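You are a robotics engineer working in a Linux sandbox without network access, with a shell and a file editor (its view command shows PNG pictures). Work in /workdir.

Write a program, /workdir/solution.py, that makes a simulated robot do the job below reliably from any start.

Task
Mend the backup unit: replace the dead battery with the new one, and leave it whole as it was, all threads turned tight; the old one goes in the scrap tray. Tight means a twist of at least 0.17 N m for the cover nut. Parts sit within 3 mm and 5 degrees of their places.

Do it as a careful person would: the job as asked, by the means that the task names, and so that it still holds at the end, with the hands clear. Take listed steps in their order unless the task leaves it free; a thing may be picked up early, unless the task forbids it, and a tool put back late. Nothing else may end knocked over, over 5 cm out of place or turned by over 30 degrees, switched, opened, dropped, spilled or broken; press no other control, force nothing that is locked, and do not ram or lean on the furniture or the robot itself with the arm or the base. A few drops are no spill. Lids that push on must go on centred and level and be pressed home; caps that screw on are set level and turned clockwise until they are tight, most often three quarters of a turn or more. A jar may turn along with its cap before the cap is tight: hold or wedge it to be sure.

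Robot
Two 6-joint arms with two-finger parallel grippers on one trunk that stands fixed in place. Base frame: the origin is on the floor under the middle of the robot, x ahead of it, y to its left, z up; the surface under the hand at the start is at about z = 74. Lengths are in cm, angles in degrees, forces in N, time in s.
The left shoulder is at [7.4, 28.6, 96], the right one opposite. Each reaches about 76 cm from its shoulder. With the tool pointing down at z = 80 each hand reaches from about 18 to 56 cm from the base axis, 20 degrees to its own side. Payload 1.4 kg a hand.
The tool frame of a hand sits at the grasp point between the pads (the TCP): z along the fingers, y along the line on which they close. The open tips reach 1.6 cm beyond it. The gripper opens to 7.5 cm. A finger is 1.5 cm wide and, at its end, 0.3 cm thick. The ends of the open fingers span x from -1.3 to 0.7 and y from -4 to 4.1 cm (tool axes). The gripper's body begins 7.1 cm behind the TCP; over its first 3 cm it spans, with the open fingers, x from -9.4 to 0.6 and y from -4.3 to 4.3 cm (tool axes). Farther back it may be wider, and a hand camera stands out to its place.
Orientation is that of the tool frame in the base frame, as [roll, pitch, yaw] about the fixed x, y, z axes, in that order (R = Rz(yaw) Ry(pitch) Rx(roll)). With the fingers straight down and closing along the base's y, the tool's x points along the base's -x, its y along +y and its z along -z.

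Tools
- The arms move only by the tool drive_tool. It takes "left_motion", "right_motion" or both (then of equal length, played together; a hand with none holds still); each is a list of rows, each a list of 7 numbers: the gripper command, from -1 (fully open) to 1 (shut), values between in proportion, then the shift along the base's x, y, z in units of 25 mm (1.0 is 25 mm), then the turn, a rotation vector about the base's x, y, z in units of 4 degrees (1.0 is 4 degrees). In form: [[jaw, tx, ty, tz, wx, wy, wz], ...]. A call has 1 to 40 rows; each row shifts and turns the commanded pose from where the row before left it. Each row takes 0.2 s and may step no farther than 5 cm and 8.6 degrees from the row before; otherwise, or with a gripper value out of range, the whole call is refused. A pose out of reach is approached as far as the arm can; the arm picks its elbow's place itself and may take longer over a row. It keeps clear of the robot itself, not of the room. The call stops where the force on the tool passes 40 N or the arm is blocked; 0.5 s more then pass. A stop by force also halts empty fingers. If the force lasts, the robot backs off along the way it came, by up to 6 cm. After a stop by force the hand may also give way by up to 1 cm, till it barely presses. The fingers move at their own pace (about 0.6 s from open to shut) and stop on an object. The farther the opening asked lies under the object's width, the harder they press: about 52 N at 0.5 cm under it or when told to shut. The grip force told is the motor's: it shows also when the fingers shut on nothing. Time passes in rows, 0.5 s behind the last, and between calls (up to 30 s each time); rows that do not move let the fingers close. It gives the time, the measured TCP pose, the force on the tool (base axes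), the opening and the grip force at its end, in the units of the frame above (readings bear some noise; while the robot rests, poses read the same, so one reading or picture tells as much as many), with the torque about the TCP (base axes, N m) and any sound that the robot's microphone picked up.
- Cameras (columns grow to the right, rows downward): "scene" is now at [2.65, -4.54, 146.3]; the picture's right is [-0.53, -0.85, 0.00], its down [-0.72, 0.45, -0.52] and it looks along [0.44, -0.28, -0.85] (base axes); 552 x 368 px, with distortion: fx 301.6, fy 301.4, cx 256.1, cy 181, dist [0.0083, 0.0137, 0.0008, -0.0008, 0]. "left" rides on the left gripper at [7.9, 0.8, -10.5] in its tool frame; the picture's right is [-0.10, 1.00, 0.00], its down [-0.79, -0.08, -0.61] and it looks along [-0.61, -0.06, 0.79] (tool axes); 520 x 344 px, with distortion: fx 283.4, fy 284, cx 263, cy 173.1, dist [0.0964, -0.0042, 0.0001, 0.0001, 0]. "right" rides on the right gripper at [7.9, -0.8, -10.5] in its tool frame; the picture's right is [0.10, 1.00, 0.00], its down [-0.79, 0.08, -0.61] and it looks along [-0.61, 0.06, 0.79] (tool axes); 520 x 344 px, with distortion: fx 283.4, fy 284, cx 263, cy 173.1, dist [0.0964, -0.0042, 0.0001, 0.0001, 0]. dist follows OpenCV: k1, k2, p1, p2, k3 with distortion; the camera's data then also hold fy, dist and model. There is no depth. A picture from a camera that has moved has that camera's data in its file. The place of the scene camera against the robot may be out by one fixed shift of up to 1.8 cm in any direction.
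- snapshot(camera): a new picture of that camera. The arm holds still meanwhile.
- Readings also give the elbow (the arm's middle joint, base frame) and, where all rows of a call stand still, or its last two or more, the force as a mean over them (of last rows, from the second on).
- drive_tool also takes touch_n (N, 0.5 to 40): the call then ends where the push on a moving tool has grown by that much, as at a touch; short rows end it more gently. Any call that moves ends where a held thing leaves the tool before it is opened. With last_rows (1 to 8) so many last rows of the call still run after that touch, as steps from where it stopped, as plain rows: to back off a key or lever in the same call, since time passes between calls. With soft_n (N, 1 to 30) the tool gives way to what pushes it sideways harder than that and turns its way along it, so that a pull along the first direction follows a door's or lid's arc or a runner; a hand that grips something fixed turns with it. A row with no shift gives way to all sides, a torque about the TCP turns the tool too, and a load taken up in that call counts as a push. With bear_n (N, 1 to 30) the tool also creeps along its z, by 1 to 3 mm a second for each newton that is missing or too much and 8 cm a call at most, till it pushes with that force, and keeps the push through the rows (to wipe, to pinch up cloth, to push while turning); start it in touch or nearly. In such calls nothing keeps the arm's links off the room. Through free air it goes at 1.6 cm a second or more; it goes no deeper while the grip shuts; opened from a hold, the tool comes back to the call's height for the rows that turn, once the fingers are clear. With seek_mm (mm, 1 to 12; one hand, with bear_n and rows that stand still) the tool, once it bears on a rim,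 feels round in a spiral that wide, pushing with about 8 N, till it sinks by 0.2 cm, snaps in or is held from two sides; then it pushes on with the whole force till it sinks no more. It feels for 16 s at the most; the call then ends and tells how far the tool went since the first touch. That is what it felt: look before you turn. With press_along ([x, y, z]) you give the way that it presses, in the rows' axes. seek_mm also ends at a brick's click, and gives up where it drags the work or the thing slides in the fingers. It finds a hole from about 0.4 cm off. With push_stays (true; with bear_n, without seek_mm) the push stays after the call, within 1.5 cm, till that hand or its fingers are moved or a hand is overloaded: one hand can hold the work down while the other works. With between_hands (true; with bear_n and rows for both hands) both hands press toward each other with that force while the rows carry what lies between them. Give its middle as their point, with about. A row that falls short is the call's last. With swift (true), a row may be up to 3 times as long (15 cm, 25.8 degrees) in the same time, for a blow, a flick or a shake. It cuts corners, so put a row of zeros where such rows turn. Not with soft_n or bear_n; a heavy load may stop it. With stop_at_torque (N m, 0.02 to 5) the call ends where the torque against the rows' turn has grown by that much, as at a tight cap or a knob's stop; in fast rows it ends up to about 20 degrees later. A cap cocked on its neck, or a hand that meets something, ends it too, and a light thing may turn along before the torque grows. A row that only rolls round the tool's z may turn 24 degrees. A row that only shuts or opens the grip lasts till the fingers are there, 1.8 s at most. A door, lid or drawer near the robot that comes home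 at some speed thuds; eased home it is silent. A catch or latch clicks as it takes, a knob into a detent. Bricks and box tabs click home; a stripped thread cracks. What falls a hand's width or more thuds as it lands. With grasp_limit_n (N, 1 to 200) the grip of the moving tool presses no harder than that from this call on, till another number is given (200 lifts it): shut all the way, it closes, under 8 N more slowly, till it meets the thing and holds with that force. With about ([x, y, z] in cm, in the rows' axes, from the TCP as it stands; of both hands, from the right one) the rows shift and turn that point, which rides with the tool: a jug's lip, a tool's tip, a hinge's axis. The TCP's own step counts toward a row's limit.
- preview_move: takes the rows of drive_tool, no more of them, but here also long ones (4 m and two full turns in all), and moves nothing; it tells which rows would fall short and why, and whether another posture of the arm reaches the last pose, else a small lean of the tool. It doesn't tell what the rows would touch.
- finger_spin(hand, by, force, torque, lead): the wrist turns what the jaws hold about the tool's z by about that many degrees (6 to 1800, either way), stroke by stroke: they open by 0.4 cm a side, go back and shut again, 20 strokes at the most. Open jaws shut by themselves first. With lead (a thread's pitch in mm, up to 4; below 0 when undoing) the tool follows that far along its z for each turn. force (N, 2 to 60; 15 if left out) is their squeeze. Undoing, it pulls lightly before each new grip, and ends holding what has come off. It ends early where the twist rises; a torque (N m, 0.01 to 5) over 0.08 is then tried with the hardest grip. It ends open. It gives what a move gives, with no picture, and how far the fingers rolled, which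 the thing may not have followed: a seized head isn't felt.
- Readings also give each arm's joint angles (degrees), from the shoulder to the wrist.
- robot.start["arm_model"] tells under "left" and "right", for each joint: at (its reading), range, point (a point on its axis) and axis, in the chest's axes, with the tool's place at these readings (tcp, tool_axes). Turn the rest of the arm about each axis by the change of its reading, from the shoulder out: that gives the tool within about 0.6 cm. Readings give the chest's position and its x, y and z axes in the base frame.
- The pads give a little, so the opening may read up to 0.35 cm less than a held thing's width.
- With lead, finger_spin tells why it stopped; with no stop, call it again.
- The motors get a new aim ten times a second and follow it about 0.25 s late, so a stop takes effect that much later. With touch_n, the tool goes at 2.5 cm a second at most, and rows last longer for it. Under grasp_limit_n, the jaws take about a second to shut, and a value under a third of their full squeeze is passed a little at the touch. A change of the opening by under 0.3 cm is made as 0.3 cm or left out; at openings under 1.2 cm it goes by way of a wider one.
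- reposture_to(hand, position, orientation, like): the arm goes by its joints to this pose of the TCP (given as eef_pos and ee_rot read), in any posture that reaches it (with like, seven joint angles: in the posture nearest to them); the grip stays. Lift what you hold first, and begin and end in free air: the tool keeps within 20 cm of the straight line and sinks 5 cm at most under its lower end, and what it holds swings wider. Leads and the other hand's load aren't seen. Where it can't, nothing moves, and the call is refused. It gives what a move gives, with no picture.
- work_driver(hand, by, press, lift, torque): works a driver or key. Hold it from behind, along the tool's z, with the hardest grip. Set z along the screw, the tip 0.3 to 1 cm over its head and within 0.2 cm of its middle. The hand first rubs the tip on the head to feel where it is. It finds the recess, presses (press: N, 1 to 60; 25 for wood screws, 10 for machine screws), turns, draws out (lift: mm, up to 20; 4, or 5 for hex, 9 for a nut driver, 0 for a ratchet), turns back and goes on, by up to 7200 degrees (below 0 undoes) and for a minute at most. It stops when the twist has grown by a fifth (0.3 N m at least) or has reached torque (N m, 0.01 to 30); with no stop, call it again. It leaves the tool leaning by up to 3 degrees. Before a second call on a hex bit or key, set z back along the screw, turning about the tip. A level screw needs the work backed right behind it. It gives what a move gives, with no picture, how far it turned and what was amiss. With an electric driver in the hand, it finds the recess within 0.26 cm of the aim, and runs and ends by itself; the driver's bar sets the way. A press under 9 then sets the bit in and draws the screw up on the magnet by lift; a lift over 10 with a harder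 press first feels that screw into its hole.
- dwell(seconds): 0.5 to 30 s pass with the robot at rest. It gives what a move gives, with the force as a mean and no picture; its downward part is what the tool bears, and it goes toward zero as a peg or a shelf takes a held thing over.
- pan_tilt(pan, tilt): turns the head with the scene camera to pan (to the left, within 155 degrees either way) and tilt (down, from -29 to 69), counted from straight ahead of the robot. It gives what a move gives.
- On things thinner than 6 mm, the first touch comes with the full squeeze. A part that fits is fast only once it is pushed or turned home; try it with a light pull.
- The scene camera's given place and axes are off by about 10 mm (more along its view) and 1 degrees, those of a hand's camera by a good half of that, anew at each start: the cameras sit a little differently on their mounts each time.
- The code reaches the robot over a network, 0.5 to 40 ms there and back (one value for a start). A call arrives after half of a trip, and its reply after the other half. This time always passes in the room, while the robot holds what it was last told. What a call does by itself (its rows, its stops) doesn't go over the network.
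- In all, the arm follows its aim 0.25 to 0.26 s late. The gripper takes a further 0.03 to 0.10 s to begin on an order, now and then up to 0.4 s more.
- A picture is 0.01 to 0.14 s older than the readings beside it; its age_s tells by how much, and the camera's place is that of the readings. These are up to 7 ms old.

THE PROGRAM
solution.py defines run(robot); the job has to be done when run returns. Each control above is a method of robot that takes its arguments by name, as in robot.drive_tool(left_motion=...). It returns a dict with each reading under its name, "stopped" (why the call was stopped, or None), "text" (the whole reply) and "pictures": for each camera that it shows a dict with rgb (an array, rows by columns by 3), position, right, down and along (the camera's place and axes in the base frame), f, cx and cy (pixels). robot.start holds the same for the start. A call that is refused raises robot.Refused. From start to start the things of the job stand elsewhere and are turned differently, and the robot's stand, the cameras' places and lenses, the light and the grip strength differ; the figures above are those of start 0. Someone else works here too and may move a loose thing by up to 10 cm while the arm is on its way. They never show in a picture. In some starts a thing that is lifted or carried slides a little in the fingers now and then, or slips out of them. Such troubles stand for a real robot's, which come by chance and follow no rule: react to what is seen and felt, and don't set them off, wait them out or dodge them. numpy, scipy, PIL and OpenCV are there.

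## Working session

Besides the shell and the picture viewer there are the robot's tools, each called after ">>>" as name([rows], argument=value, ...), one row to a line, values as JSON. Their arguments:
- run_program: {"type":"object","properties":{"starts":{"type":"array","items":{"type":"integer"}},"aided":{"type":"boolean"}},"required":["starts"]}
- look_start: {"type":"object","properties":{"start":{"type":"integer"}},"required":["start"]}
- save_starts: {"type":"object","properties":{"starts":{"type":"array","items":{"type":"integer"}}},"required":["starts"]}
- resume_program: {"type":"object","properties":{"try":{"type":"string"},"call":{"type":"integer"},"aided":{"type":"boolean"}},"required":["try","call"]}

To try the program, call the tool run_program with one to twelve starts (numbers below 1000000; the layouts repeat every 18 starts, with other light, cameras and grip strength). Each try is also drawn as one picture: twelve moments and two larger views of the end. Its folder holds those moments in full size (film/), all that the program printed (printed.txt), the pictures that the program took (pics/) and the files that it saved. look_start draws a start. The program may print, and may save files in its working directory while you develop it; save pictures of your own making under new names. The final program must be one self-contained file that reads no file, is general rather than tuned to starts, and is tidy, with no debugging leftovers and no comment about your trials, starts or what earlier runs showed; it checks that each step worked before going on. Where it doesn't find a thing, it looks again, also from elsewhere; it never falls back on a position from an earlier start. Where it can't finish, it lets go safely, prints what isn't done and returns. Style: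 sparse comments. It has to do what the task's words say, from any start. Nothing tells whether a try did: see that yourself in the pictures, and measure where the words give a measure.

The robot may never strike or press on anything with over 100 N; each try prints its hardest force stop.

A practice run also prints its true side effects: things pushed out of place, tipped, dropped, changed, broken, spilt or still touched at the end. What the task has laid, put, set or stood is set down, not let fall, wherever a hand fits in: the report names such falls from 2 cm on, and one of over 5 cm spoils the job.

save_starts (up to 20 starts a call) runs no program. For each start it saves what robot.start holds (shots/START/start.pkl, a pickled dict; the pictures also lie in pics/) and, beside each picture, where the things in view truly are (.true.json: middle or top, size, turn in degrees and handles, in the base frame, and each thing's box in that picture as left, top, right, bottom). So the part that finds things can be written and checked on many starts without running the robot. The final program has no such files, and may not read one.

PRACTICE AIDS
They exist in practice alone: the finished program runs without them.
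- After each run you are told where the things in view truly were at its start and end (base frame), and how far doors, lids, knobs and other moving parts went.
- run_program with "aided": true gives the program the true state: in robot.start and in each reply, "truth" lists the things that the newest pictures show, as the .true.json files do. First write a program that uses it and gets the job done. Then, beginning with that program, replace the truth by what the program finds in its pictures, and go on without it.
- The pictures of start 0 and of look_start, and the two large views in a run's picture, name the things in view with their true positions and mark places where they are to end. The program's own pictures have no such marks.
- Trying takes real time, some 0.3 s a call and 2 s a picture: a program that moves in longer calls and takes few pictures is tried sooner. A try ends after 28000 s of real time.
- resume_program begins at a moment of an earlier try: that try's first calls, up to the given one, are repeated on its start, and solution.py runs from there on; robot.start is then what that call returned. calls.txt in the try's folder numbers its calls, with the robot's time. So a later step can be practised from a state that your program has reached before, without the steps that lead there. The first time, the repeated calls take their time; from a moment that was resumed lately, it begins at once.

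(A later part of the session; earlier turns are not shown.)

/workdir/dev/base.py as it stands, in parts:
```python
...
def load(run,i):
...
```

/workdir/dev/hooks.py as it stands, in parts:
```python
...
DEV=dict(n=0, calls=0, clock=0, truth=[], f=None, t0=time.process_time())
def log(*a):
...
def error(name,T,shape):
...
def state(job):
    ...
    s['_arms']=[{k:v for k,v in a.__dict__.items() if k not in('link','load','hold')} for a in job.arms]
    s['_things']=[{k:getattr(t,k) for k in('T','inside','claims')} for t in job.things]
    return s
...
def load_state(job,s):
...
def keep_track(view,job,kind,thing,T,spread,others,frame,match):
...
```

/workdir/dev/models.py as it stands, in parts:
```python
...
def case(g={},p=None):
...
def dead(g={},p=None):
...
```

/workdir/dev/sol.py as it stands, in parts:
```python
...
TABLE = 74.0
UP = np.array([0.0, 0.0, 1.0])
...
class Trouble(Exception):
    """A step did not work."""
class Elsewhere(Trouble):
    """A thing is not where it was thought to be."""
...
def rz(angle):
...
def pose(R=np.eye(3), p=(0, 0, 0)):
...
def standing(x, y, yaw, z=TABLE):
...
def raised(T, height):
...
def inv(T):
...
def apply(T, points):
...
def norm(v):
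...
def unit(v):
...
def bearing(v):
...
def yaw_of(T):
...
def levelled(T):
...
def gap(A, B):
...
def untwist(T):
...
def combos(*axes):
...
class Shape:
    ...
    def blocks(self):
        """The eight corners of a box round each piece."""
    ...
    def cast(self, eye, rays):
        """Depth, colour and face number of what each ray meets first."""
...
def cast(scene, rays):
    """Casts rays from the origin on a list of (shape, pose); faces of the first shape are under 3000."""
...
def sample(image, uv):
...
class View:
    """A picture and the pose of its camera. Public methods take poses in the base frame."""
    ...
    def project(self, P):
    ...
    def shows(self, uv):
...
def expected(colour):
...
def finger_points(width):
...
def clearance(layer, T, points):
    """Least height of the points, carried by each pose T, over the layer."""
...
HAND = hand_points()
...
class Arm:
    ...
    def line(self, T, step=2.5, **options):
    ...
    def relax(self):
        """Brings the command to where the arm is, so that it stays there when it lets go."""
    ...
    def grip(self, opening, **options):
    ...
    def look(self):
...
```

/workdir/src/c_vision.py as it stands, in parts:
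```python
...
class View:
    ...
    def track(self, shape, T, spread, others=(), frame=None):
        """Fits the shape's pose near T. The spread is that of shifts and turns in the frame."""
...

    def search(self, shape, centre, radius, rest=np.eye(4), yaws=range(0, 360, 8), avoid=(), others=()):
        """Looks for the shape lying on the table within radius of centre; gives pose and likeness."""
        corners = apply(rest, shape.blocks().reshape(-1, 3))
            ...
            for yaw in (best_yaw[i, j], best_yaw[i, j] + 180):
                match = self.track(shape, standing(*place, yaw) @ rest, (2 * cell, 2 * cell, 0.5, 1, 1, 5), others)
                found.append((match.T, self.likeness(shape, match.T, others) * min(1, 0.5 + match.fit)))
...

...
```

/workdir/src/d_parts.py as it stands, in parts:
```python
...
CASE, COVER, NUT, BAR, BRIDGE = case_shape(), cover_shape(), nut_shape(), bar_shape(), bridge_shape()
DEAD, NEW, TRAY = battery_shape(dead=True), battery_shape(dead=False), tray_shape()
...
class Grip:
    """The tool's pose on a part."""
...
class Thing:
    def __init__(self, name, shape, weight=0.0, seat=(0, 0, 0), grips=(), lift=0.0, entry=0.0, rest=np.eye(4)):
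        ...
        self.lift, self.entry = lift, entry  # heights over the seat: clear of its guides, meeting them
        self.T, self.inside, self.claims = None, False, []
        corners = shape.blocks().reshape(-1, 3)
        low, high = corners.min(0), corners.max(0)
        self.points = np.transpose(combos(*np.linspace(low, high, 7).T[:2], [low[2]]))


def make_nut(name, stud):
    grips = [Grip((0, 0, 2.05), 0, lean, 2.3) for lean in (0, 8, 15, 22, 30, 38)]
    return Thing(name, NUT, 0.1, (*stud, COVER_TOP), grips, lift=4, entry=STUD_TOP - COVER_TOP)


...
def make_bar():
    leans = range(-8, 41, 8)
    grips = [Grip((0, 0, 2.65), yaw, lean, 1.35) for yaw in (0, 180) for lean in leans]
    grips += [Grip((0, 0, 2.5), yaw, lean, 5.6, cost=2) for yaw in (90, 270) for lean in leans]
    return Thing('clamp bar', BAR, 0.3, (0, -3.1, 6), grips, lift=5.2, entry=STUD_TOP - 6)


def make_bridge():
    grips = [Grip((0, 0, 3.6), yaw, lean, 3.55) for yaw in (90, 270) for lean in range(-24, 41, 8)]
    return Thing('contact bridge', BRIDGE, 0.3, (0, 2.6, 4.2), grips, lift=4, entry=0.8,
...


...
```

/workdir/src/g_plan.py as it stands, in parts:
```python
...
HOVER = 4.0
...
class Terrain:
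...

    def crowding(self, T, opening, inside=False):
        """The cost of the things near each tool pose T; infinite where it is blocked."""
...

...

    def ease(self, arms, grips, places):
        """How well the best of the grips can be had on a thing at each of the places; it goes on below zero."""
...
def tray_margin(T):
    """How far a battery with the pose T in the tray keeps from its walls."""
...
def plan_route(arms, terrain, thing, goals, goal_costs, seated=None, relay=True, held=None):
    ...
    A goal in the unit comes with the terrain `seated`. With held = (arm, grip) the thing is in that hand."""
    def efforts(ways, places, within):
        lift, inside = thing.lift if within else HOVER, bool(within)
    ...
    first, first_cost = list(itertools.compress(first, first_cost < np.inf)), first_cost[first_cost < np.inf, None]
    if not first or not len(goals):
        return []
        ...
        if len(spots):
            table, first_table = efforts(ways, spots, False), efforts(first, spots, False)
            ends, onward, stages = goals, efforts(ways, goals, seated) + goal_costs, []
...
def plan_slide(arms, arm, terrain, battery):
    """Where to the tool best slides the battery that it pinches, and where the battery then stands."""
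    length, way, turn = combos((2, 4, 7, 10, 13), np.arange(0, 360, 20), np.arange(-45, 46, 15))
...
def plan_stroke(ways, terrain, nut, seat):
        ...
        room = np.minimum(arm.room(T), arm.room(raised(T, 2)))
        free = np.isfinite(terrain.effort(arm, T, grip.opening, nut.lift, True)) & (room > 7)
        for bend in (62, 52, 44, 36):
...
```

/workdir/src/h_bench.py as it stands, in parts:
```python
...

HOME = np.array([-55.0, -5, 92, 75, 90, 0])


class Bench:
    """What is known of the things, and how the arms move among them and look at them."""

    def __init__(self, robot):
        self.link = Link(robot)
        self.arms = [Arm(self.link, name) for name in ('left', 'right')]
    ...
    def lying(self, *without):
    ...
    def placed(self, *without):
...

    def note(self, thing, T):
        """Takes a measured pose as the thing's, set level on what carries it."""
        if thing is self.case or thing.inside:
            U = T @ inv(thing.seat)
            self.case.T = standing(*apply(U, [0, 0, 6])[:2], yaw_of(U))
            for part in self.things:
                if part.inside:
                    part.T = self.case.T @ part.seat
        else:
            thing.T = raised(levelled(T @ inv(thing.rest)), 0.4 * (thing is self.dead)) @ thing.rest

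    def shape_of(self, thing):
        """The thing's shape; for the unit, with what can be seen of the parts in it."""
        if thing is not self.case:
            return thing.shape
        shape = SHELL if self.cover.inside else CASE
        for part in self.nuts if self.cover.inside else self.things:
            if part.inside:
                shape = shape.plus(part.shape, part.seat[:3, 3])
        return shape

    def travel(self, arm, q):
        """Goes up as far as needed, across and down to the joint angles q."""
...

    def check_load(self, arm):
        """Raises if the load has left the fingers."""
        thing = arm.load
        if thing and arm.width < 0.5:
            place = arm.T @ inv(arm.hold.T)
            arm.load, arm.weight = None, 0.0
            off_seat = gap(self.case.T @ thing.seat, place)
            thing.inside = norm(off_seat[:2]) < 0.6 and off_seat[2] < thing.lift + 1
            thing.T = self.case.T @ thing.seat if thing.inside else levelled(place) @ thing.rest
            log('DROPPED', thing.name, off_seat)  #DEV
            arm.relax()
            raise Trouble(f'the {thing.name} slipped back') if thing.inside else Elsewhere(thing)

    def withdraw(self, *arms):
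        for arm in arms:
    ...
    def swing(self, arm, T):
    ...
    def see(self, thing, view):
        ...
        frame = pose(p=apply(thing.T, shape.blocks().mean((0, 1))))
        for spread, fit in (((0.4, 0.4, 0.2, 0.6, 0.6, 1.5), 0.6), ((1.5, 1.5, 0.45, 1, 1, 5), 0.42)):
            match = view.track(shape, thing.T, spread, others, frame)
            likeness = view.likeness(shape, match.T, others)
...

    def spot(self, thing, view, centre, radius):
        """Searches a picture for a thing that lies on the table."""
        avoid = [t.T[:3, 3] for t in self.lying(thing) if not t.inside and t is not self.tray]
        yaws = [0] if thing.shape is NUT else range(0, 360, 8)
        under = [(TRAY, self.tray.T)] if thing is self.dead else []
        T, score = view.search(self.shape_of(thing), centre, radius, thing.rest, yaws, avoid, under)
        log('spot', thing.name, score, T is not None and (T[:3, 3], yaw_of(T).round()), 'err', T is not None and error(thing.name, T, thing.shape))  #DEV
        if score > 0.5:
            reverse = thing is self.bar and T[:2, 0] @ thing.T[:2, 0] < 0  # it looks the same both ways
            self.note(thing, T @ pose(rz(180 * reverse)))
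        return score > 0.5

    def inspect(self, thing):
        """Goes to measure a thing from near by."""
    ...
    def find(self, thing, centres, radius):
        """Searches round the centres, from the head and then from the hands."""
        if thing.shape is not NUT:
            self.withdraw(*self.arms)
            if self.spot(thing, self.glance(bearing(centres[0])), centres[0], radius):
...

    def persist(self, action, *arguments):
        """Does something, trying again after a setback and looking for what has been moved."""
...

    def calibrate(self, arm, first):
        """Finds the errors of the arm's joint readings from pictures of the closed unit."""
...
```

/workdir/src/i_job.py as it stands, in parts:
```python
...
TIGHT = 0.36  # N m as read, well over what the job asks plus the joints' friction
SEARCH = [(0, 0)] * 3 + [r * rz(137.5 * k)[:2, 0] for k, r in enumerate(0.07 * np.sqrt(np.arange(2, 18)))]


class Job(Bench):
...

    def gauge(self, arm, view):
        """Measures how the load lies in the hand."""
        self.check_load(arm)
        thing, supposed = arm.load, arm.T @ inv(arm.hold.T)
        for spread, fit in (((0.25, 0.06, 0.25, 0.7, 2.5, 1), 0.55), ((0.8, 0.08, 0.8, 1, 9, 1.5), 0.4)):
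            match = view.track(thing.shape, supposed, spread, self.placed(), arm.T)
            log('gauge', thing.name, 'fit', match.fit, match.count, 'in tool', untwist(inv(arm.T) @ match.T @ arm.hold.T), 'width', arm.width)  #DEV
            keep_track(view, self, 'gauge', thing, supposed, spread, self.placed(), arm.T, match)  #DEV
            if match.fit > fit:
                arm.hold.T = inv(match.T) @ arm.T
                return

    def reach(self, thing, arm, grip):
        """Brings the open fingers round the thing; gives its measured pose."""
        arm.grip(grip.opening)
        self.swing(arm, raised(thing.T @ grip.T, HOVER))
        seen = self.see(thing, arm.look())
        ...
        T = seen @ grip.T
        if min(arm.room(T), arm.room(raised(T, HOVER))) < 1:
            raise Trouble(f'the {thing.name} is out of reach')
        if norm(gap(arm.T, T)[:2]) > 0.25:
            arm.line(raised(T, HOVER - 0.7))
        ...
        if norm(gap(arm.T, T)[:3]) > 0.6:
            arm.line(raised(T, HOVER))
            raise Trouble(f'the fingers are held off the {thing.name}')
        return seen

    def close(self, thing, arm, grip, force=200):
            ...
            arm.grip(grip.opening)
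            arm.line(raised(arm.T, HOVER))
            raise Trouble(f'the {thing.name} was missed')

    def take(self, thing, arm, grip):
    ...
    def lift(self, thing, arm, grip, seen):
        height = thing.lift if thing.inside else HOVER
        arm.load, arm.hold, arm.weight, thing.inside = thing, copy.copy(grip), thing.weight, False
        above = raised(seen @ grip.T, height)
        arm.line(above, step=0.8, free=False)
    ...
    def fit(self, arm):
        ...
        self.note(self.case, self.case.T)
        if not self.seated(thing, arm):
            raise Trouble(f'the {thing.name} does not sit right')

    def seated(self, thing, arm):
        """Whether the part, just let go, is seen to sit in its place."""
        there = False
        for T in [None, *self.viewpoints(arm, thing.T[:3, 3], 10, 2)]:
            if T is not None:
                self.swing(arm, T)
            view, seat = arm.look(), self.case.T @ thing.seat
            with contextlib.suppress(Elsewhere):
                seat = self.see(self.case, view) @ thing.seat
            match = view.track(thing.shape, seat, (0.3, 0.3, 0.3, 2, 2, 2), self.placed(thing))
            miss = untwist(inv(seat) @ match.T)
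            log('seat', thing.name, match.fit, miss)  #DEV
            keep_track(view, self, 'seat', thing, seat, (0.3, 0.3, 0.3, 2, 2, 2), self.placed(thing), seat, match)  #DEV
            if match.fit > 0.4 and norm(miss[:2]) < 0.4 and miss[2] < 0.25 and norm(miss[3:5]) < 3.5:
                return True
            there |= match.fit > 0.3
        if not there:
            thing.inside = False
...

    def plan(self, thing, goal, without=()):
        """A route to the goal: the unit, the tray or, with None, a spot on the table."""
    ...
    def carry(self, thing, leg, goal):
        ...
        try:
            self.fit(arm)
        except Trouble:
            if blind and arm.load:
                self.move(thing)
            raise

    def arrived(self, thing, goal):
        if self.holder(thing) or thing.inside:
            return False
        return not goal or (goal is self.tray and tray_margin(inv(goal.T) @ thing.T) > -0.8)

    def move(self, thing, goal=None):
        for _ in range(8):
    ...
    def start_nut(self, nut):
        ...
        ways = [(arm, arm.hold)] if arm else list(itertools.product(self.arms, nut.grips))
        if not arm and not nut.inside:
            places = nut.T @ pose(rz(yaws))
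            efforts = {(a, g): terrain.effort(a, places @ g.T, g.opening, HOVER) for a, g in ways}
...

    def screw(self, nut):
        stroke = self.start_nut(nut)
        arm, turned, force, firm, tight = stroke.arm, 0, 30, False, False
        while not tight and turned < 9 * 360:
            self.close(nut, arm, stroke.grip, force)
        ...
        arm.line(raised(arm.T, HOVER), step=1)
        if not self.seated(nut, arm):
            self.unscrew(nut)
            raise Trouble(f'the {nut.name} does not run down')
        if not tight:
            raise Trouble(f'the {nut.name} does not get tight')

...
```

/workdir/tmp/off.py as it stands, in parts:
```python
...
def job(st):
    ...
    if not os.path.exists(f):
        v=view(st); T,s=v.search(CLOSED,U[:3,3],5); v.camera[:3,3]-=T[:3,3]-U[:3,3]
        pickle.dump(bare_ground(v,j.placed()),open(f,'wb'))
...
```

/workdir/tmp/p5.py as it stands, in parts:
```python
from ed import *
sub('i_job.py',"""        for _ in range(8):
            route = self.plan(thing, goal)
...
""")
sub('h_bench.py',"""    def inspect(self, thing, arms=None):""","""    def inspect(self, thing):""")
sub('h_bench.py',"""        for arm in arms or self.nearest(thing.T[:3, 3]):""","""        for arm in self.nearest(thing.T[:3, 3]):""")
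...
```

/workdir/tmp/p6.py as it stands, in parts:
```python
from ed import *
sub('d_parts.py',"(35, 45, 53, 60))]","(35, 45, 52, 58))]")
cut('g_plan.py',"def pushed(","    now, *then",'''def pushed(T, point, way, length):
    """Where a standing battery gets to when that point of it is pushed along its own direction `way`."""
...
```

```bash
cd /workdir/tmp; cp -r ../src src_029; cat > e1.py <<'EOF'
from ed import *
# parts
sub('d_parts.py',"        self.T, self.inside, self.claims = None, False, []\n","        self.T, self.claims = None, []\n        self.inside, self.astray = False, False  # astray: it has fallen and may lie anyhow\n")
sub('d_parts.py',"""        self.points = np.transpose(combos(*np.linspace(low, high, 7).T[:2], [low[2]]))
""","""        self.points = np.transpose(combos(*np.linspace(low, high, 7).T[:2], [low[2]]))

    def shun(self, grip):
        \"\"\"Makes a grip that failed, and those like it, a later choice.\"\"\"
        for other in self.grips:
            other.cost += 3 * (norm(gap(other.T, grip.T) / np.repeat([1.2, 20], 3)) < 1)
""")
sub('d_parts.py',"""    grips = [Grip((0, 0, 2.65), yaw, lean, 1.35) for yaw in (0, 180) for lean in leans]
    grips += [Grip((0, 0, 2.5), yaw, lean, 5.6, cost=2) for yaw in (90, 270) for lean in leans]
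""","""    grips = [Grip((0, 0, 2.65), yaw, lean, 1.35, cost=1.5) for yaw in (0, 180) for lean in leans]
    grips += [Grip((0, 0, 2.5), yaw, lean, 5.6) for yaw in (90, 270) for lean in leans]
""")
sub('d_parts.py',"Grip((0, 0, 3.6), yaw, lean, 3.55) for yaw in (90, 270) for lean","Grip((0, 0, 3.6), yaw, lean, 3.55, cost) for yaw, cost in ((90, 0), (270, 3)) for lean")
# terrain
cut('g_plan.py',"    def crowding(","    def ease(",'''    def crowding(self, T, opening, graze=np.inf):
        """The cost of the things near each tool pose T; graze is that of fingers that might touch them."""
        clear, fingers = clearance(self.wide, T, HAND), clearance(self.tight, T, finger_points(opening + 1))
        return np.where(clear > 0.9, 1 / np.maximum(clear, 0.9), np.inf) + np.where(fingers < 0.1, graze, 0)

    def effort(self, arm, T, opening, lift, graze=np.inf):
        """The cost of each tool pose T; infinite where it or the lift from it is out of reach or blocked."""
        room = np.minimum(arm.room(T), arm.room(raised(T, lift)))
        cost = np.where(room > 3, 25 / np.maximum(room, 3), np.inf)
        cost[room > 3] += self.crowding(T[room > 3], opening, graze)
        return cost

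''')
cut('g_plan.py',"    def efforts(ways, places, within):","    if not first or not len(goals)",'''    def efforts(ways, places, within=None, graze=0):
        ground, *limits = (within, thing.lift, graze) if within else (terrain, HOVER)
        return np.array([ground.effort(arm, places @ grip.T, grip.opening, *limits) for arm, grip in ways])

    ways = [(arm, grip) for arm in arms for grip in thing.grips]
    extra = np.array([grip.cost for _, grip in ways])
    if held:
        first, first_cost = [held], np.zeros((1, 1))
    else:
        cost = extra + efforts(ways, thing.T[None], (thing.inside or thing.astray) and terrain, 8 * thing.astray)[:, 0]
        first, first_cost = list(itertools.compress(ways, cost < np.inf)), cost[cost < np.inf, None]
''')
sub('g_plan.py',"efforts(ways, spots, False), efforts(first, spots, False)","efforts(ways, spots), efforts(first, spots)")
sub('g_plan.py',"grip.opening, nut.lift, True))","grip.opening, nut.lift, 0))")
sub('g_plan.py',"Where to the tool best slides","Where the tool best slides")
# bench
cut('h_bench.py',"    def note(self, thing, T):","    def shape_of(",'''    def note(self, thing, T):
        """Takes a measured pose as the thing's, set level on what carries it."""
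        if thing.shape is NUT and not thing.inside:
            T = pose(rz(bearing(T[:3, 3])), T[:3, 3])
        if thing.astray:
            off_seat, off_table = untwist(inv(self.case.T @ thing.seat) @ T), T @ inv(thing.rest)
            thing.inside = norm(off_seat[:2]) < 0.5 and (thing.shape is NUT or sits(off_seat))
            thing.astray = not thing.inside and (off_table[2, 3] > TABLE + 0.9 or off_table[2, 2] < 0.99)
            T = self.case.T @ thing.seat if thing.inside else T
        if thing is self.case or thing.inside:
            U = T @ inv(thing.seat)
            self.case.T = standing(*apply(U, [0, 0, 6])[:2], yaw_of(U))
            for part in self.things:
                if part.inside:
                    part.T = self.case.T @ part.seat
        elif thing.astray:
            thing.T = T
        else:
            in_tray = thing.grips and tray_margin(inv(self.tray.T) @ T) > -2 if self.tray.T is not None else False
            thing.T = raised(levelled(T @ inv(thing.rest)), 0.4 * bool(in_tray)) @ thing.rest

''')
cut('h_bench.py',"    def check_load(self, arm):","    def withdraw(",'''    def check_load(self, arm):
        """Raises if the load has left the fingers."""
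        thing = arm.load
        if thing and arm.width < 0.5:
            thing.T, thing.astray = arm.T @ inv(arm.hold.T), True
            log('DROPPED', thing.name, gap(self.case.T @ thing.seat, thing.T))  #DEV
            arm.load, arm.weight = None, 0.0
            arm.relax()
            arm.grip(7.5)
            raise Elsewhere(thing)

''')
EOF
python e1.py; grep -n "astray" ../src/*.py | wc -l
```

```text
6
```

```bash
cd /workdir/tmp; cat > e2.py <<'EOF'
from ed import *
sub('h_bench.py',"""            in_tray = thing.grips and tray_margin(inv(self.tray.T) @ T) > -2 if self.tray.T is not None else False
            thing.T = raised(levelled(T @ inv(thing.rest)), 0.4 * bool(in_tray)) @ thing.rest
""","""            thing.T = raised(levelled(T @ inv(thing.rest)), 0.4 * (thing is self.dead)) @ thing.rest
""")
sub('h_bench.py',"thing.T, thing.astray = arm.T @ inv(arm.hold.T), True\n            log('DROPPED', thing.name, gap(self.case.T @ thing.seat, thing.T))","thing.T, thing.astray = levelled(arm.T @ inv(arm.hold.T)), True\n            log('DROPPED', thing.name, gap(self.case.T @ thing.seat, arm.T @ inv(arm.hold.T)))")
sub('h_bench.py',"""HOME = np.array([-55.0, -5, 92, 75, 90, 0])

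""","""HOME = np.array([-55.0, -5, 92, 75, 90, 0])


def sits(offset):
    \"\"\"Whether a part that is so far off its seat counts as sitting in it.\"\"\"
    return norm(offset[:2]) < 0.4 and offset[2] < 0.25 and norm(offset[3:5]) < 3.5 and abs(offset[5]) < 10

""")
sub('h_bench.py',"""        for spread, fit in (((0.4, 0.4, 0.2, 0.6, 0.6, 1.5), 0.6), ((1.5, 1.5, 0.45, 1, 1, 5), 0.42)):
""","""        level = [((0.4, 0.4, 0.2, 0.6, 0.6, 1.5), 0.6), ((1.5, 1.5, 0.45, 1, 1, 5), 0.42)]
        for spread, fit in [((1, 1, 1, 6, 6, 6), 0.42)] if thing.astray else level:
""")
cut('h_bench.py',"    def spot(self, thing, view, centre, radius):","        log('spot'",'''    def spot(self, thing, view, centre, radius):
        """Searches a picture for a thing that lies on the table or, if it fell, on whatever is there."""
        shape, yaws = self.shape_of(thing), [0] if thing.shape is NUT else range(0, 360, 8)
        if thing.astray:
            avoid = [nut.T[:3, 3] for nut in self.nuts if nut is not thing and shape is NUT]
            rests = [thing.rest, *(pose(p=height * UP) for height in (2, 4.3, 6.6, 8.9))]
            T, score = max((view.search(shape, centre, radius, rest, yaws, avoid, self.placed(thing), (1, 8, 8))
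                            for rest in rests), key=lambda found: found[1])
        else:
            avoid = [t.T[:3, 3] for t in self.lying(thing, self.tray) if not t.inside]
            under = [(TRAY, self.tray.T)] if thing is self.dead else []
            T, score = view.search(shape, centre, radius, thing.rest, yaws, avoid, under, (0.5, 1, 1))
''')
sub('h_bench.py',"        if thing.shape is not NUT:\n            self.withdraw(*self.arms)","        if thing.shape is not NUT and not thing.astray:\n            self.withdraw(*self.arms)")
cut('h_bench.py',"    def persist(self","    def calibrate(",'''    def recover(self, trouble):
        if isinstance(trouble, Elsewhere):
            self.find(trouble.thing, [trouble.thing.T[:3, 3]], 15)

    def persist(self, action, *arguments):
        """Does something, trying again after a setback and looking for what has been moved."""
        for tries_left in range(5, -1, -1):
            try:
                return action(*arguments)
            except Trouble as trouble:
                log('TROUBLE', trouble)  #DEV
                if not tries_left:
                    raise
                self.recover(trouble)

''')
sub('c_vision.py','''    def search(self, shape, centre, radius, rest=np.eye(4), yaws=range(0, 360, 8), avoid=(), others=()):
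        """Looks for the shape lying on the table within radius of centre; gives pose and likeness."""''','''    def search(self, shape, centre, radius, rest, yaws, avoid, others, doubt):
        """Looks for the shape within radius of centre; gives pose and likeness.

        rest is its pose over the table, doubt the spread of that in height and tilt."""''')
sub('c_vision.py',"(2 * cell, 2 * cell, 0.5, 1, 1, 5), others)","(2 * cell, 2 * cell, *doubt, 5), others)")
# job
cut('i_job.py',"    def gauge(self, arm, view):","    def reach(",'''    def gauge(self, arm, view):
        """Measures how the load lies in the hand: as before, shifted, or tilted between the pads."""
        self.check_load(arm)
        thing, supposed, others, found = arm.load, arm.T @ inv(arm.hold.T), self.placed(), []
        for spread, favour in SLIPS:
            match = view.track(thing.shape, supposed, spread, others, arm.T)
            change = untwist(inv(arm.T) @ match.T @ arm.hold.T) / [0.9, 1, 0.9, 9, 10, 9]
            likeness = max(view.likeness(thing.shape, match.T, others), 0.05)
            found.append((favour * match.fit * match.count * likeness * np.exp(-0.03 * change @ change), match))
            keep_track(view, self, 'gauge', thing, supposed, spread, self.placed(), arm.T, match)  #DEV
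        match = max(found, key=lambda f: f[0])[1]
        log('gauge', thing.name, 'fit', match.fit, match.count, 'in tool', untwist(inv(arm.T) @ match.T @ arm.hold.T), 'width', arm.width, np.array([f[0] for f in found]))  #DEV
        if match.fit > 0.35:
            arm.hold.T = inv(match.T) @ arm.T

''')
sub('i_job.py',"0.07 * np.sqrt(np.arange(2, 18)))]\n","0.1 * np.sqrt(np.arange(1, 14)))]\nSLIPS = [((0.25, 0.06, 0.25, 0.7, 2.5, 1), 1.15), ((0.9, 0.08, 0.9, 1, 3, 1.5), 1), ((0.5, 0.08, 0.5, 1, 10, 1.5), 1)]\n")
sub('i_job.py',"""        if min(arm.room(T), arm.room(raised(T, HOVER))) < 1:
            raise Trouble(f'the {thing.name} is out of reach')""","""        if min(arm.room(T), arm.room(raised(T, HOVER))) < 1:
            thing.shun(grip)
            raise Trouble(f'the {thing.name} is out of reach')""")
sub('i_job.py',"""            arm.line(raised(T, HOVER))
            raise Trouble(f'the fingers are held off""","""            arm.line(raised(T, HOVER))
            thing.shun(grip)
            raise Trouble(f'the fingers are held off""")
sub('i_job.py',"""            arm.line(raised(arm.T, HOVER))
            raise Trouble(f'the {thing.name} was missed')""","""            arm.line(raised(arm.T, HOVER))
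            thing.shun(grip)
            raise Trouble(f'the {thing.name} was missed')""")
sub('i_job.py',"""        height = thing.lift if thing.inside else HOVER
        arm.load, arm.hold, arm.weight, thing.inside = thing, copy.copy(grip), thing.weight, False
""","""        height = thing.lift if thing.inside or thing.astray else HOVER
        arm.load, arm.hold, arm.weight = thing, copy.copy(grip), thing.weight
        thing.inside = thing.astray = False
""")
sub('i_job.py',"""        if not self.seated(thing, arm):
            raise Trouble(f'the {thing.name} does not sit right')
""","""        if not self.seated(thing, arm):
            thing.inside, thing.astray = False, True
            raise Elsewhere(thing)
""")
cut('i_job.py','''        there = False
        for T in [None''',"    def plan(",'''        for T in [None, *self.viewpoints(arm, thing.T[:3, 3], 10, 2)]:
            if T is not None:
                self.swing(arm, T)
            view, seat = arm.look(), self.case.T @ thing.seat
            with contextlib.suppress(Elsewhere):
                seat = self.see(self.case, view) @ thing.seat
            match = view.track(thing.shape, seat, (0.3, 0.3, 0.3, 2, 2, 2), self.placed(thing))
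            log('seat', thing.name, match.fit, untwist(inv(seat) @ match.T))  #DEV
            keep_track(view, self, 'seat', thing, seat, (0.3, 0.3, 0.3, 2, 2, 2), self.placed(thing), seat, match)  #DEV
            if match.fit > 0.4 and sits(untwist(inv(seat) @ match.T)):
                return True
        return False

''')
cut('i_job.py','''        try:
            self.fit(arm)''',"    def arrived(",'''        try:
            self.fit(arm)
        except Trouble as trouble:
            if not arm.load:
                raise
            log('TROUBLE in fit', trouble)  #DEV
            self.recover(trouble)
            thing.shun(leg.grip)
            self.move(thing)
            raise Trouble(f'the {thing.name} is not fitted') from trouble

''')
sub('i_job.py',"        if self.holder(thing) or thing.inside:\n            return False","        if self.holder(thing) or thing.inside or thing.astray:\n            return False")
sub('i_job.py',"""        if not self.seated(nut, arm):
            self.unscrew(nut)
""","""        if not self.seated(nut, arm):
            nut.inside, nut.astray = False, True
            self.recover(Elsewhere(nut))
            self.unscrew(nut)
""")
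sub('i_job.py',"""        if not arm and not nut.inside:
            places""","""        if not arm and not nut.inside:
            places""")
sub('i_job.py',"""    def screw(self, nut):
        stroke""","""    def screw(self, nut):
        if nut.astray:
            self.move(nut)
        stroke""")
sub('/workdir/dev/hooks.py',"('T','inside','claims')","('T','inside','claims','astray')")
EOF
python e2.py; cd ..; python build.py; cat > tmp/t25.py <<'EOF'
from off import *
sol.log=lambda *a:print(*a)
j=Job.__new__(Job)
j=job(7)
i,c,l,rr,s,n=pickle.load(open('/workdir/runs/029_start25/ck_07.pkl','rb'))
load_state(j,s)
for k in (44,45,46,47,48):
    v=snap(f'29:25:{k}'); DEV['truth']=v.e['truth']
    j.dead.inside=False; j.dead.astray=True; j.dead.T=levelled(j.case.T@j.dead.seat@pose(p=(1,1.5,0)))
    t=time.time(); r=j.spot(j.dead,v,j.dead.T[:3,3],15); print(k,r,j.dead.inside,j.dead.astray,untwist(inv(j.case.T@j.dead.seat)@j.dead.T),time.time()-t)
print([t for t in v.e['truth'] if 'dead' in t['name']])
EOF
cd tmp; sed -i 's/T,s=v.search(CLOSED,U\[:3,3\],5)/T,s=v.search(CLOSED,U[:3,3],5,np.eye(4),range(0,360,8),(),(),(.5,1,1))/' off.py; python t25.py
```

```text
2020 lines
spot dead battery 0.4018113785423424 (array([53.96,  4.82, 77.3 ]), np.float64(58.0)) err [  6.5   -4.53   1.35 129.58]
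44 False False True [ 1.   1.5 -0.8  0.   0.   0. ] 5.68449854850769
spot dead battery 0.60943854 (array([58.01, -2.58, 75.9 ]), np.float64(128.0)) err [  11.07  -12.19   -0.   -160.48]
45 True False True [  14.94    6.65    1.1    -1.13   -1.23 -160.01] 4.784059047698975
spot dead battery 0.7180998 (array([52.24, 11.3 , 74.21]), np.float64(-103.0)) err [  4.99   1.69  -1.7  -30.9 ]
46 True False False [ -0.03   5.33  -0.4    0.     0.   -30.44] 4.991629362106323
spot dead battery 0.4927157096293593 (array([45.75,  3.77, 75.37]), np.float64(126.0)) err [  -1.38   -6.73   -0.68 -161.85]
47 False False True [ 1.   1.5 -0.8  0.   0.   0. ] 5.590448379516602
spot dead battery 0.7278024 (array([46.45, 11.21, 73.84]), np.float64(132.0)) err [  -0.55    1.84   -2.07 -156.47]
48 True False False [  -1.69   -0.22   -0.4    -0.     -0.   -156.01] 5.4571051597595215
[{'name': 'dead battery', 'centre': [47.0, 9.6, 78.7], 'size': [9.7, 4.3, 5.6], 'yaw': -72.0, 'tilt': 15, 'foot_top_z': [74.8, 82.7]}]
```

```bash
cd /workdir/tmp; rm -f ../runs/029_start25/marks04[4-9].pkl; python mv.py 3 1 29:25:42 29:25:44 29:25:45 29:25:46 29:25:47 29:25:48
```

```text
(no output)
```

View /workdir/tmp/a.png

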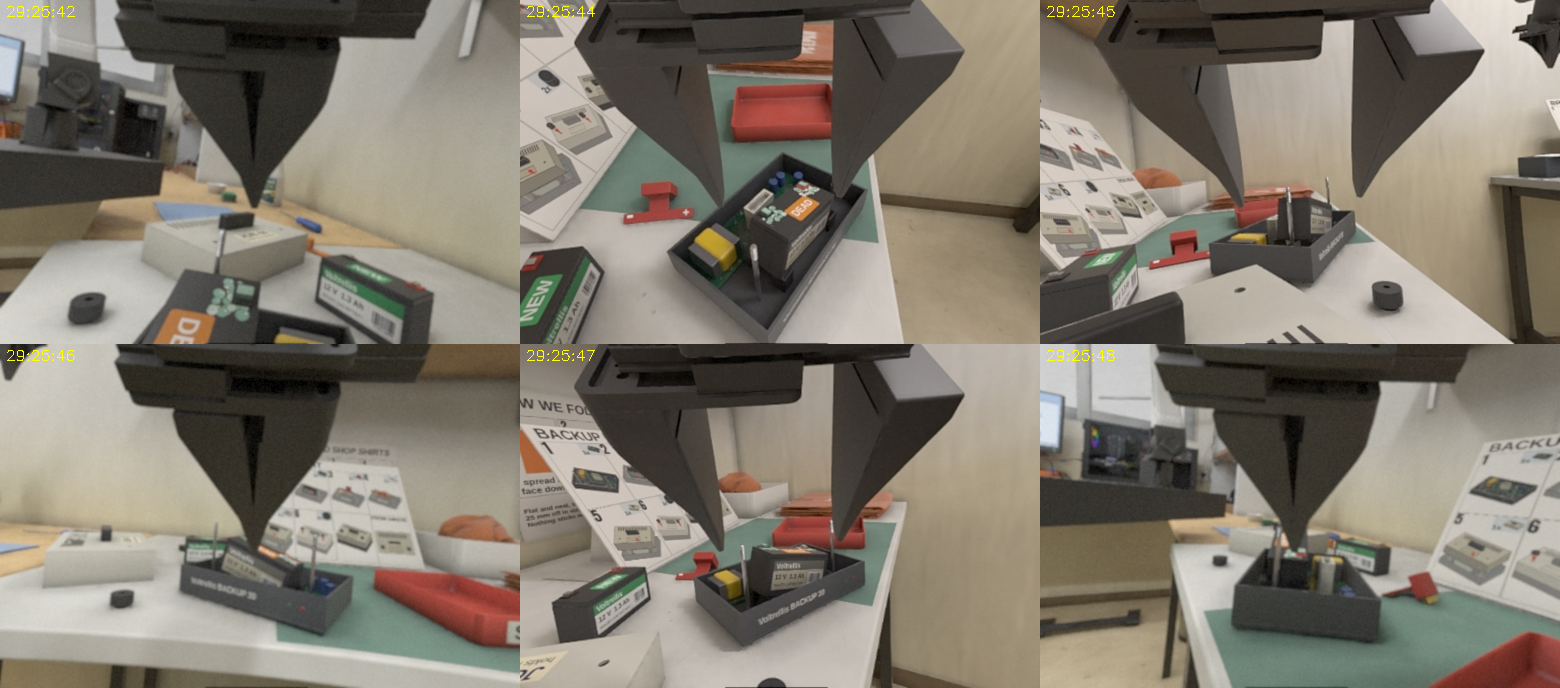

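```bash
cd /workdir/tmp; cat > t25.py <<'EOF'
from off import *
j=job(7)
i,c,l,rr,s,n=pickle.load(open('/workdir/runs/029_start25/ck_07.pkl','rb'))
load_state(j,s); ims=[]
for k in (44,45,46,47,48):
    v=snap(f'29:25:{k}'); DEV['truth']=v.e['truth']
    j.dead.inside=False; others=j.placed(j.dead); seat=j.case.T@j.dead.seat
    c=pose(p=apply(seat,[0,0,3.6]))
    for sp in ((1,1,1,6,6,6),(1,1,1,10,10,8),(1.5,1.5,1.2,12,12,10)):
        v.marks=[]
        m=v.track(DEAD,raised(seat,1),sp,others,c); print(k,sp,'%.2f'%m.fit,m.count,'%.2f %.2f'%(v.likeness(DEAD,m.T,others),v.likeness(DEAD,m.T)),untwist(inv(seat)@m.T),error('dead battery',m.T,DEAD))
    ims.append(image(v,1))
sheet(ims,3)
EOF
python t25.py
```

```text
44 (1, 1, 1, 6, 6, 6) 0.64 402 0.60 0.08 [-0.69 -0.04  1.09 -0.23 14.4   0.78] [ 0.15  0.04 -0.1   0.31]
44 (1, 1, 1, 10, 10, 8) 0.64 404 0.60 0.08 [-0.73 -0.05  1.12 -0.16 14.59  0.86] [ 0.13  0.07 -0.07  0.41]
44 (1.5, 1.5, 1.2, 12, 12, 10) 0.65 403 0.60 0.08 [-0.72 -0.04  1.11 -0.18 14.61  0.84] [ 0.13  0.06 -0.08  0.38]
45 (1, 1, 1, 6, 6, 6) 0.75 234 0.64 0.42 [-0.47 -0.1   1.01 -2.28 15.42  0.31] [ 0.26 -0.2  -0.2  -0.45]
45 (1, 1, 1, 10, 10, 8) 0.76 235 0.63 0.42 [-0.4   0.01  1.01 -1.89 15.4   1.2 ] [ 0.37 -0.23 -0.2   0.52]
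45 (1.5, 1.5, 1.2, 12, 12, 10) 0.75 240 0.63 0.43 [-0.31  0.34  1.07 -0.28 14.55  4.43] [ 0.64 -0.2  -0.12  4.03]
46 (1, 1, 1, 6, 6, 6) 0.69 257 0.76 0.39 [-0.97 -0.21  1.2  -2.21 14.44  0.89] [-0.01  0.29  0.01  0.17]
46 (1, 1, 1, 10, 10, 8) 0.68 257 0.76 0.39 [-1.01 -0.17  1.19 -2.13 14.59  1.12] [0.02 0.33 0.   0.41]
46 (1.5, 1.5, 1.2, 12, 12, 10) 0.69 258 0.76 0.39 [-1.02 -0.15  1.19 -2.06 14.61  1.17] [ 0.03  0.35 -0.    0.47]
47 (1, 1, 1, 6, 6, 6) 0.70 288 0.68 0.34 [-0.64  0.09  1.12 -0.99 14.63  0.26] [ 0.32  0.04 -0.07 -0.32]
47 (1, 1, 1, 10, 10, 8) 0.69 287 0.68 0.34 [-0.65  0.08  1.11 -1.27 14.78  0.39] [ 0.33  0.04 -0.09 -0.23]
47 (1.5, 1.5, 1.2, 12, 12, 10) 0.67 255 0.65 0.41 [-0.9   0.54  0.78 -5.13 16.5   7.31] [ 0.93  0.43 -0.44  6.3 ]
48 (1, 1, 1, 6, 6, 6) 0.43 59 0.72 0.55 [ 0.23  0.92  0.05 -3.74  2.48  1.22] [ 1.32  0.05 -1.06  0.68]
48 (1, 1, 1, 10, 10, 8) 0.36 91 0.72 0.54 [ 0.29  0.72  0.21 -4.78  3.8   2.98] [ 1.22 -0.1  -0.9   2.37]
48 (1.5, 1.5, 1.2, 12, 12, 10) 0.35 92 0.72 0.54 [ 0.45  0.8   0.39 -3.55  4.3   2.79] [ 1.3  -0.28 -0.72  2.2 ]
```

View /workdir/tmp/a.png

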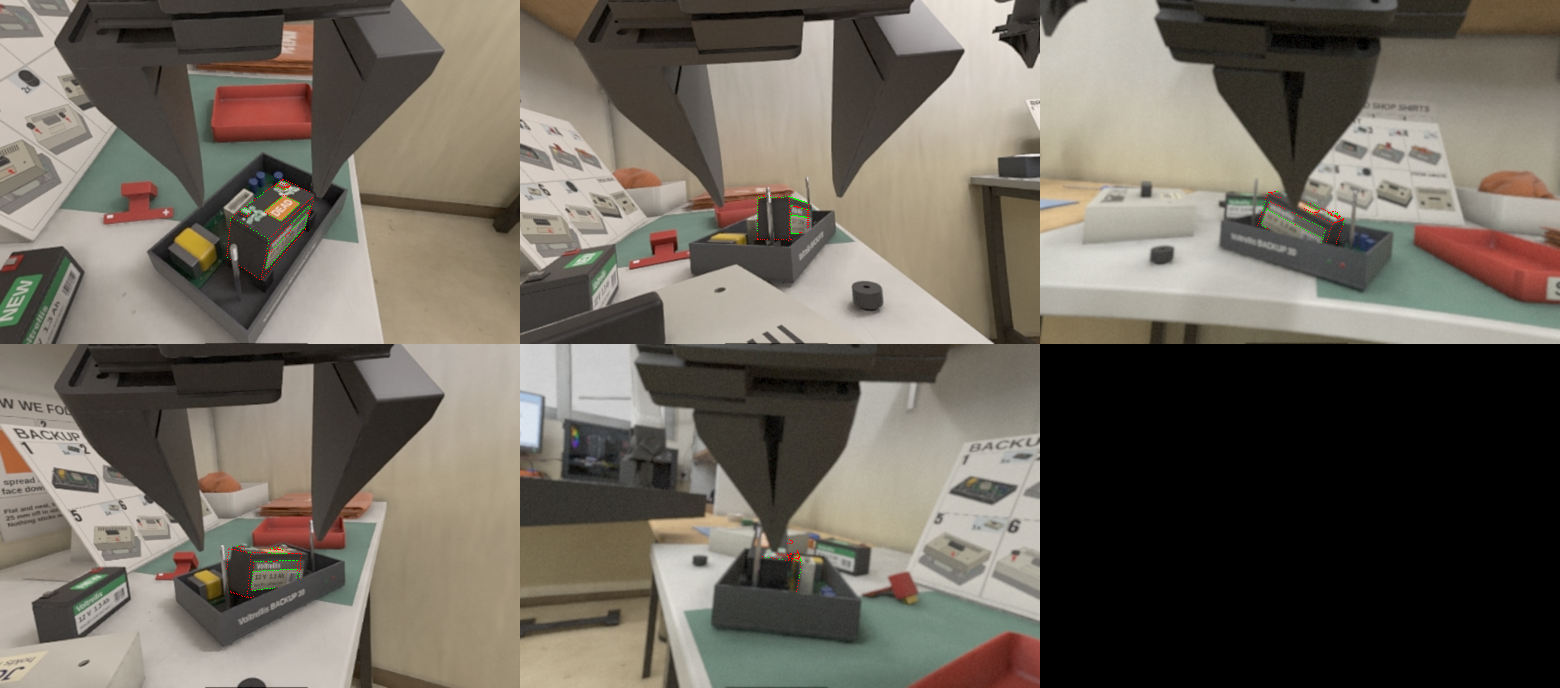

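```bash
cd /workdir/tmp; cat > t25.py <<'EOF'
from off import *
def gain(self, shape, T, others):
    to_camera = inv(self.camera)
    P = apply(to_camera @ T, shape.blocks().reshape(-1, 3))
    P = P[:, :2] / np.maximum(P[:, 2:], 1)
    low, high = np.maximum(P.min(0), -1), np.minimum(P.max(0), 1)
    x, y = np.meshgrid(*np.linspace(low - 0.12 * (high - low), high + 0.12 * (high - low), 60).T)
    rays = unit(np.stack([x, y, 0 * x + 1], -1))
    sc=[(s, to_camera @ U) for s, U in [(shape, T), *others]]
    _, colour, face = cast(sc, rays.reshape(-1, 3)); c0=cast(sc[1:], rays.reshape(-1, 3))[1]
    uv = self.project(rays)
    use = cv2.dilate(((face >= 0) & (face < 3000)).reshape(60, 60).astype('u1'), np.ones((9, 9))) > 0
    use &= self.shows(uv)
    if use.sum() < 200: return 0,0
    o=[]
    for c in (colour,c0):
        a, b = expected(c).reshape(60, 60, 3)[use], sample(self.log, uv)[use]
        a, b = a - a.mean(0), b - b.mean(0)
        o.append(2 * (a * b).sum() / ((a * a).sum() + (b * b).sum() + 1e-6))
    return o
j=job(7)
i,c,l,rr,s,n=pickle.load(open('/workdir/runs/029_start25/ck_07.pkl','rb'))
load_state(j,s); ims=[]
tr=View.track
for k in (44,45,46,47,48):
    v=snap(f'29:25:{k}'); DEV['truth']=v.e['truth']; out=[]
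    def track(self,*a):
        m=tr(self,*a); out.append(m); return m
    View.track=track
    j.dead.inside=False; others=j.placed(j.dead); seat=j.case.T@j.dead.seat
    v.track(DEAD,raised(seat,1),(1,1,1,8,8,8),others,pose(p=apply(seat,[0,0,3.6])))
    for h in (0,2,4.3,6.6,8.9): v.search(DEAD,seat[:3,3],15,pose(p=h*UP),range(0,360,8),(),others,(1,8,8))
    rows=[(*gain(v,DEAD,m.T,others),m.fit,m.count,*error('dead battery',m.T,DEAD)) for m in out]
    rows=np.array(rows); sc=(rows[:,0]-np.maximum(rows[:,1],0))/(1-np.maximum(rows[:,1],0))
    print(k); print(np.c_[sc,rows][[0,*np.argsort(-sc*rows[:,2])[:4]]])
EOF
python t25.py
```

```text
44
[[   0.47    0.57    0.2     0.52  398.      0.08    0.13    0.01   -1.25]
 [   0.47    0.57    0.2     0.52  398.      0.08    0.13    0.01   -1.25]
 [   0.42    0.42    0.      0.17  416.     -9.25   -9.8     4.92  -62.37]
 [   0.27    0.27    0.      0.25  429.     -6.98  -13.39    1.94  -60.07]
 [   0.21    0.44    0.29    0.31  218.      3.61   -6.7    -0.19 -120.38]]
45
[[  0.56   0.64   0.17   0.77 240.     0.26  -0.2   -0.14  -0.27]
 [  0.56   0.64   0.17   0.77 240.     0.26  -0.2   -0.14  -0.27]
 [  0.29   0.5    0.3    0.63  74.     5.8   -5.05   0.01  16.34]
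 [  0.33   0.64   0.45   0.42  46.    10.69 -11.03  -0.57  27.  ]
 [  0.32   0.58   0.39   0.39  84.    -3.39   5.77   2.32  12.17]]
46
[[  0.67   0.76   0.29   0.68 259.     0.01   0.33   0.01   0.36]
 [  0.67   0.76   0.29   0.68 259.     0.01   0.33   0.01   0.36]
 [  0.6    0.72   0.3    0.52 272.     4.99   1.71  -1.7  -30.87]
 [  0.36   0.54   0.28   0.47  74.     5.23   1.89  -1.59 148.2 ]
 [  0.31   0.64   0.48   0.54 123.     5.23  -3.25  -1.95 170.07]]
47
[[  0.66   0.68   0.07   0.69 286.     0.34   0.04  -0.09  -0.23]
 [  0.66   0.68   0.07   0.69 286.     0.34   0.04  -0.09  -0.23]
 [  0.48   0.53   0.09   0.46 167.    13.17  -8.28   2.67  84.86]
 [  0.16   0.16  -0.01   0.45 248.     7.61  -0.94  -2.46 -87.15]
 [  0.18   0.55   0.45   0.39 177.    -9.43   8.31   2.73  96.16]]
48
[[   0.49    0.72    0.46    0.41   87.      1.17   -0.12   -0.92    3.18]
 [   0.51    0.73    0.44    0.5    95.     -0.61    2.     -2.07 -156.68]
 [   0.55    0.75    0.45    0.38   66.      1.42   -4.51   -0.83 -166.26]
 [   0.49    0.72    0.46    0.41   87.      1.17   -0.12   -0.92    3.18]
 [   0.41    0.41    0.      0.41  112.    -14.01   -2.34    7.44    7.69]]
```

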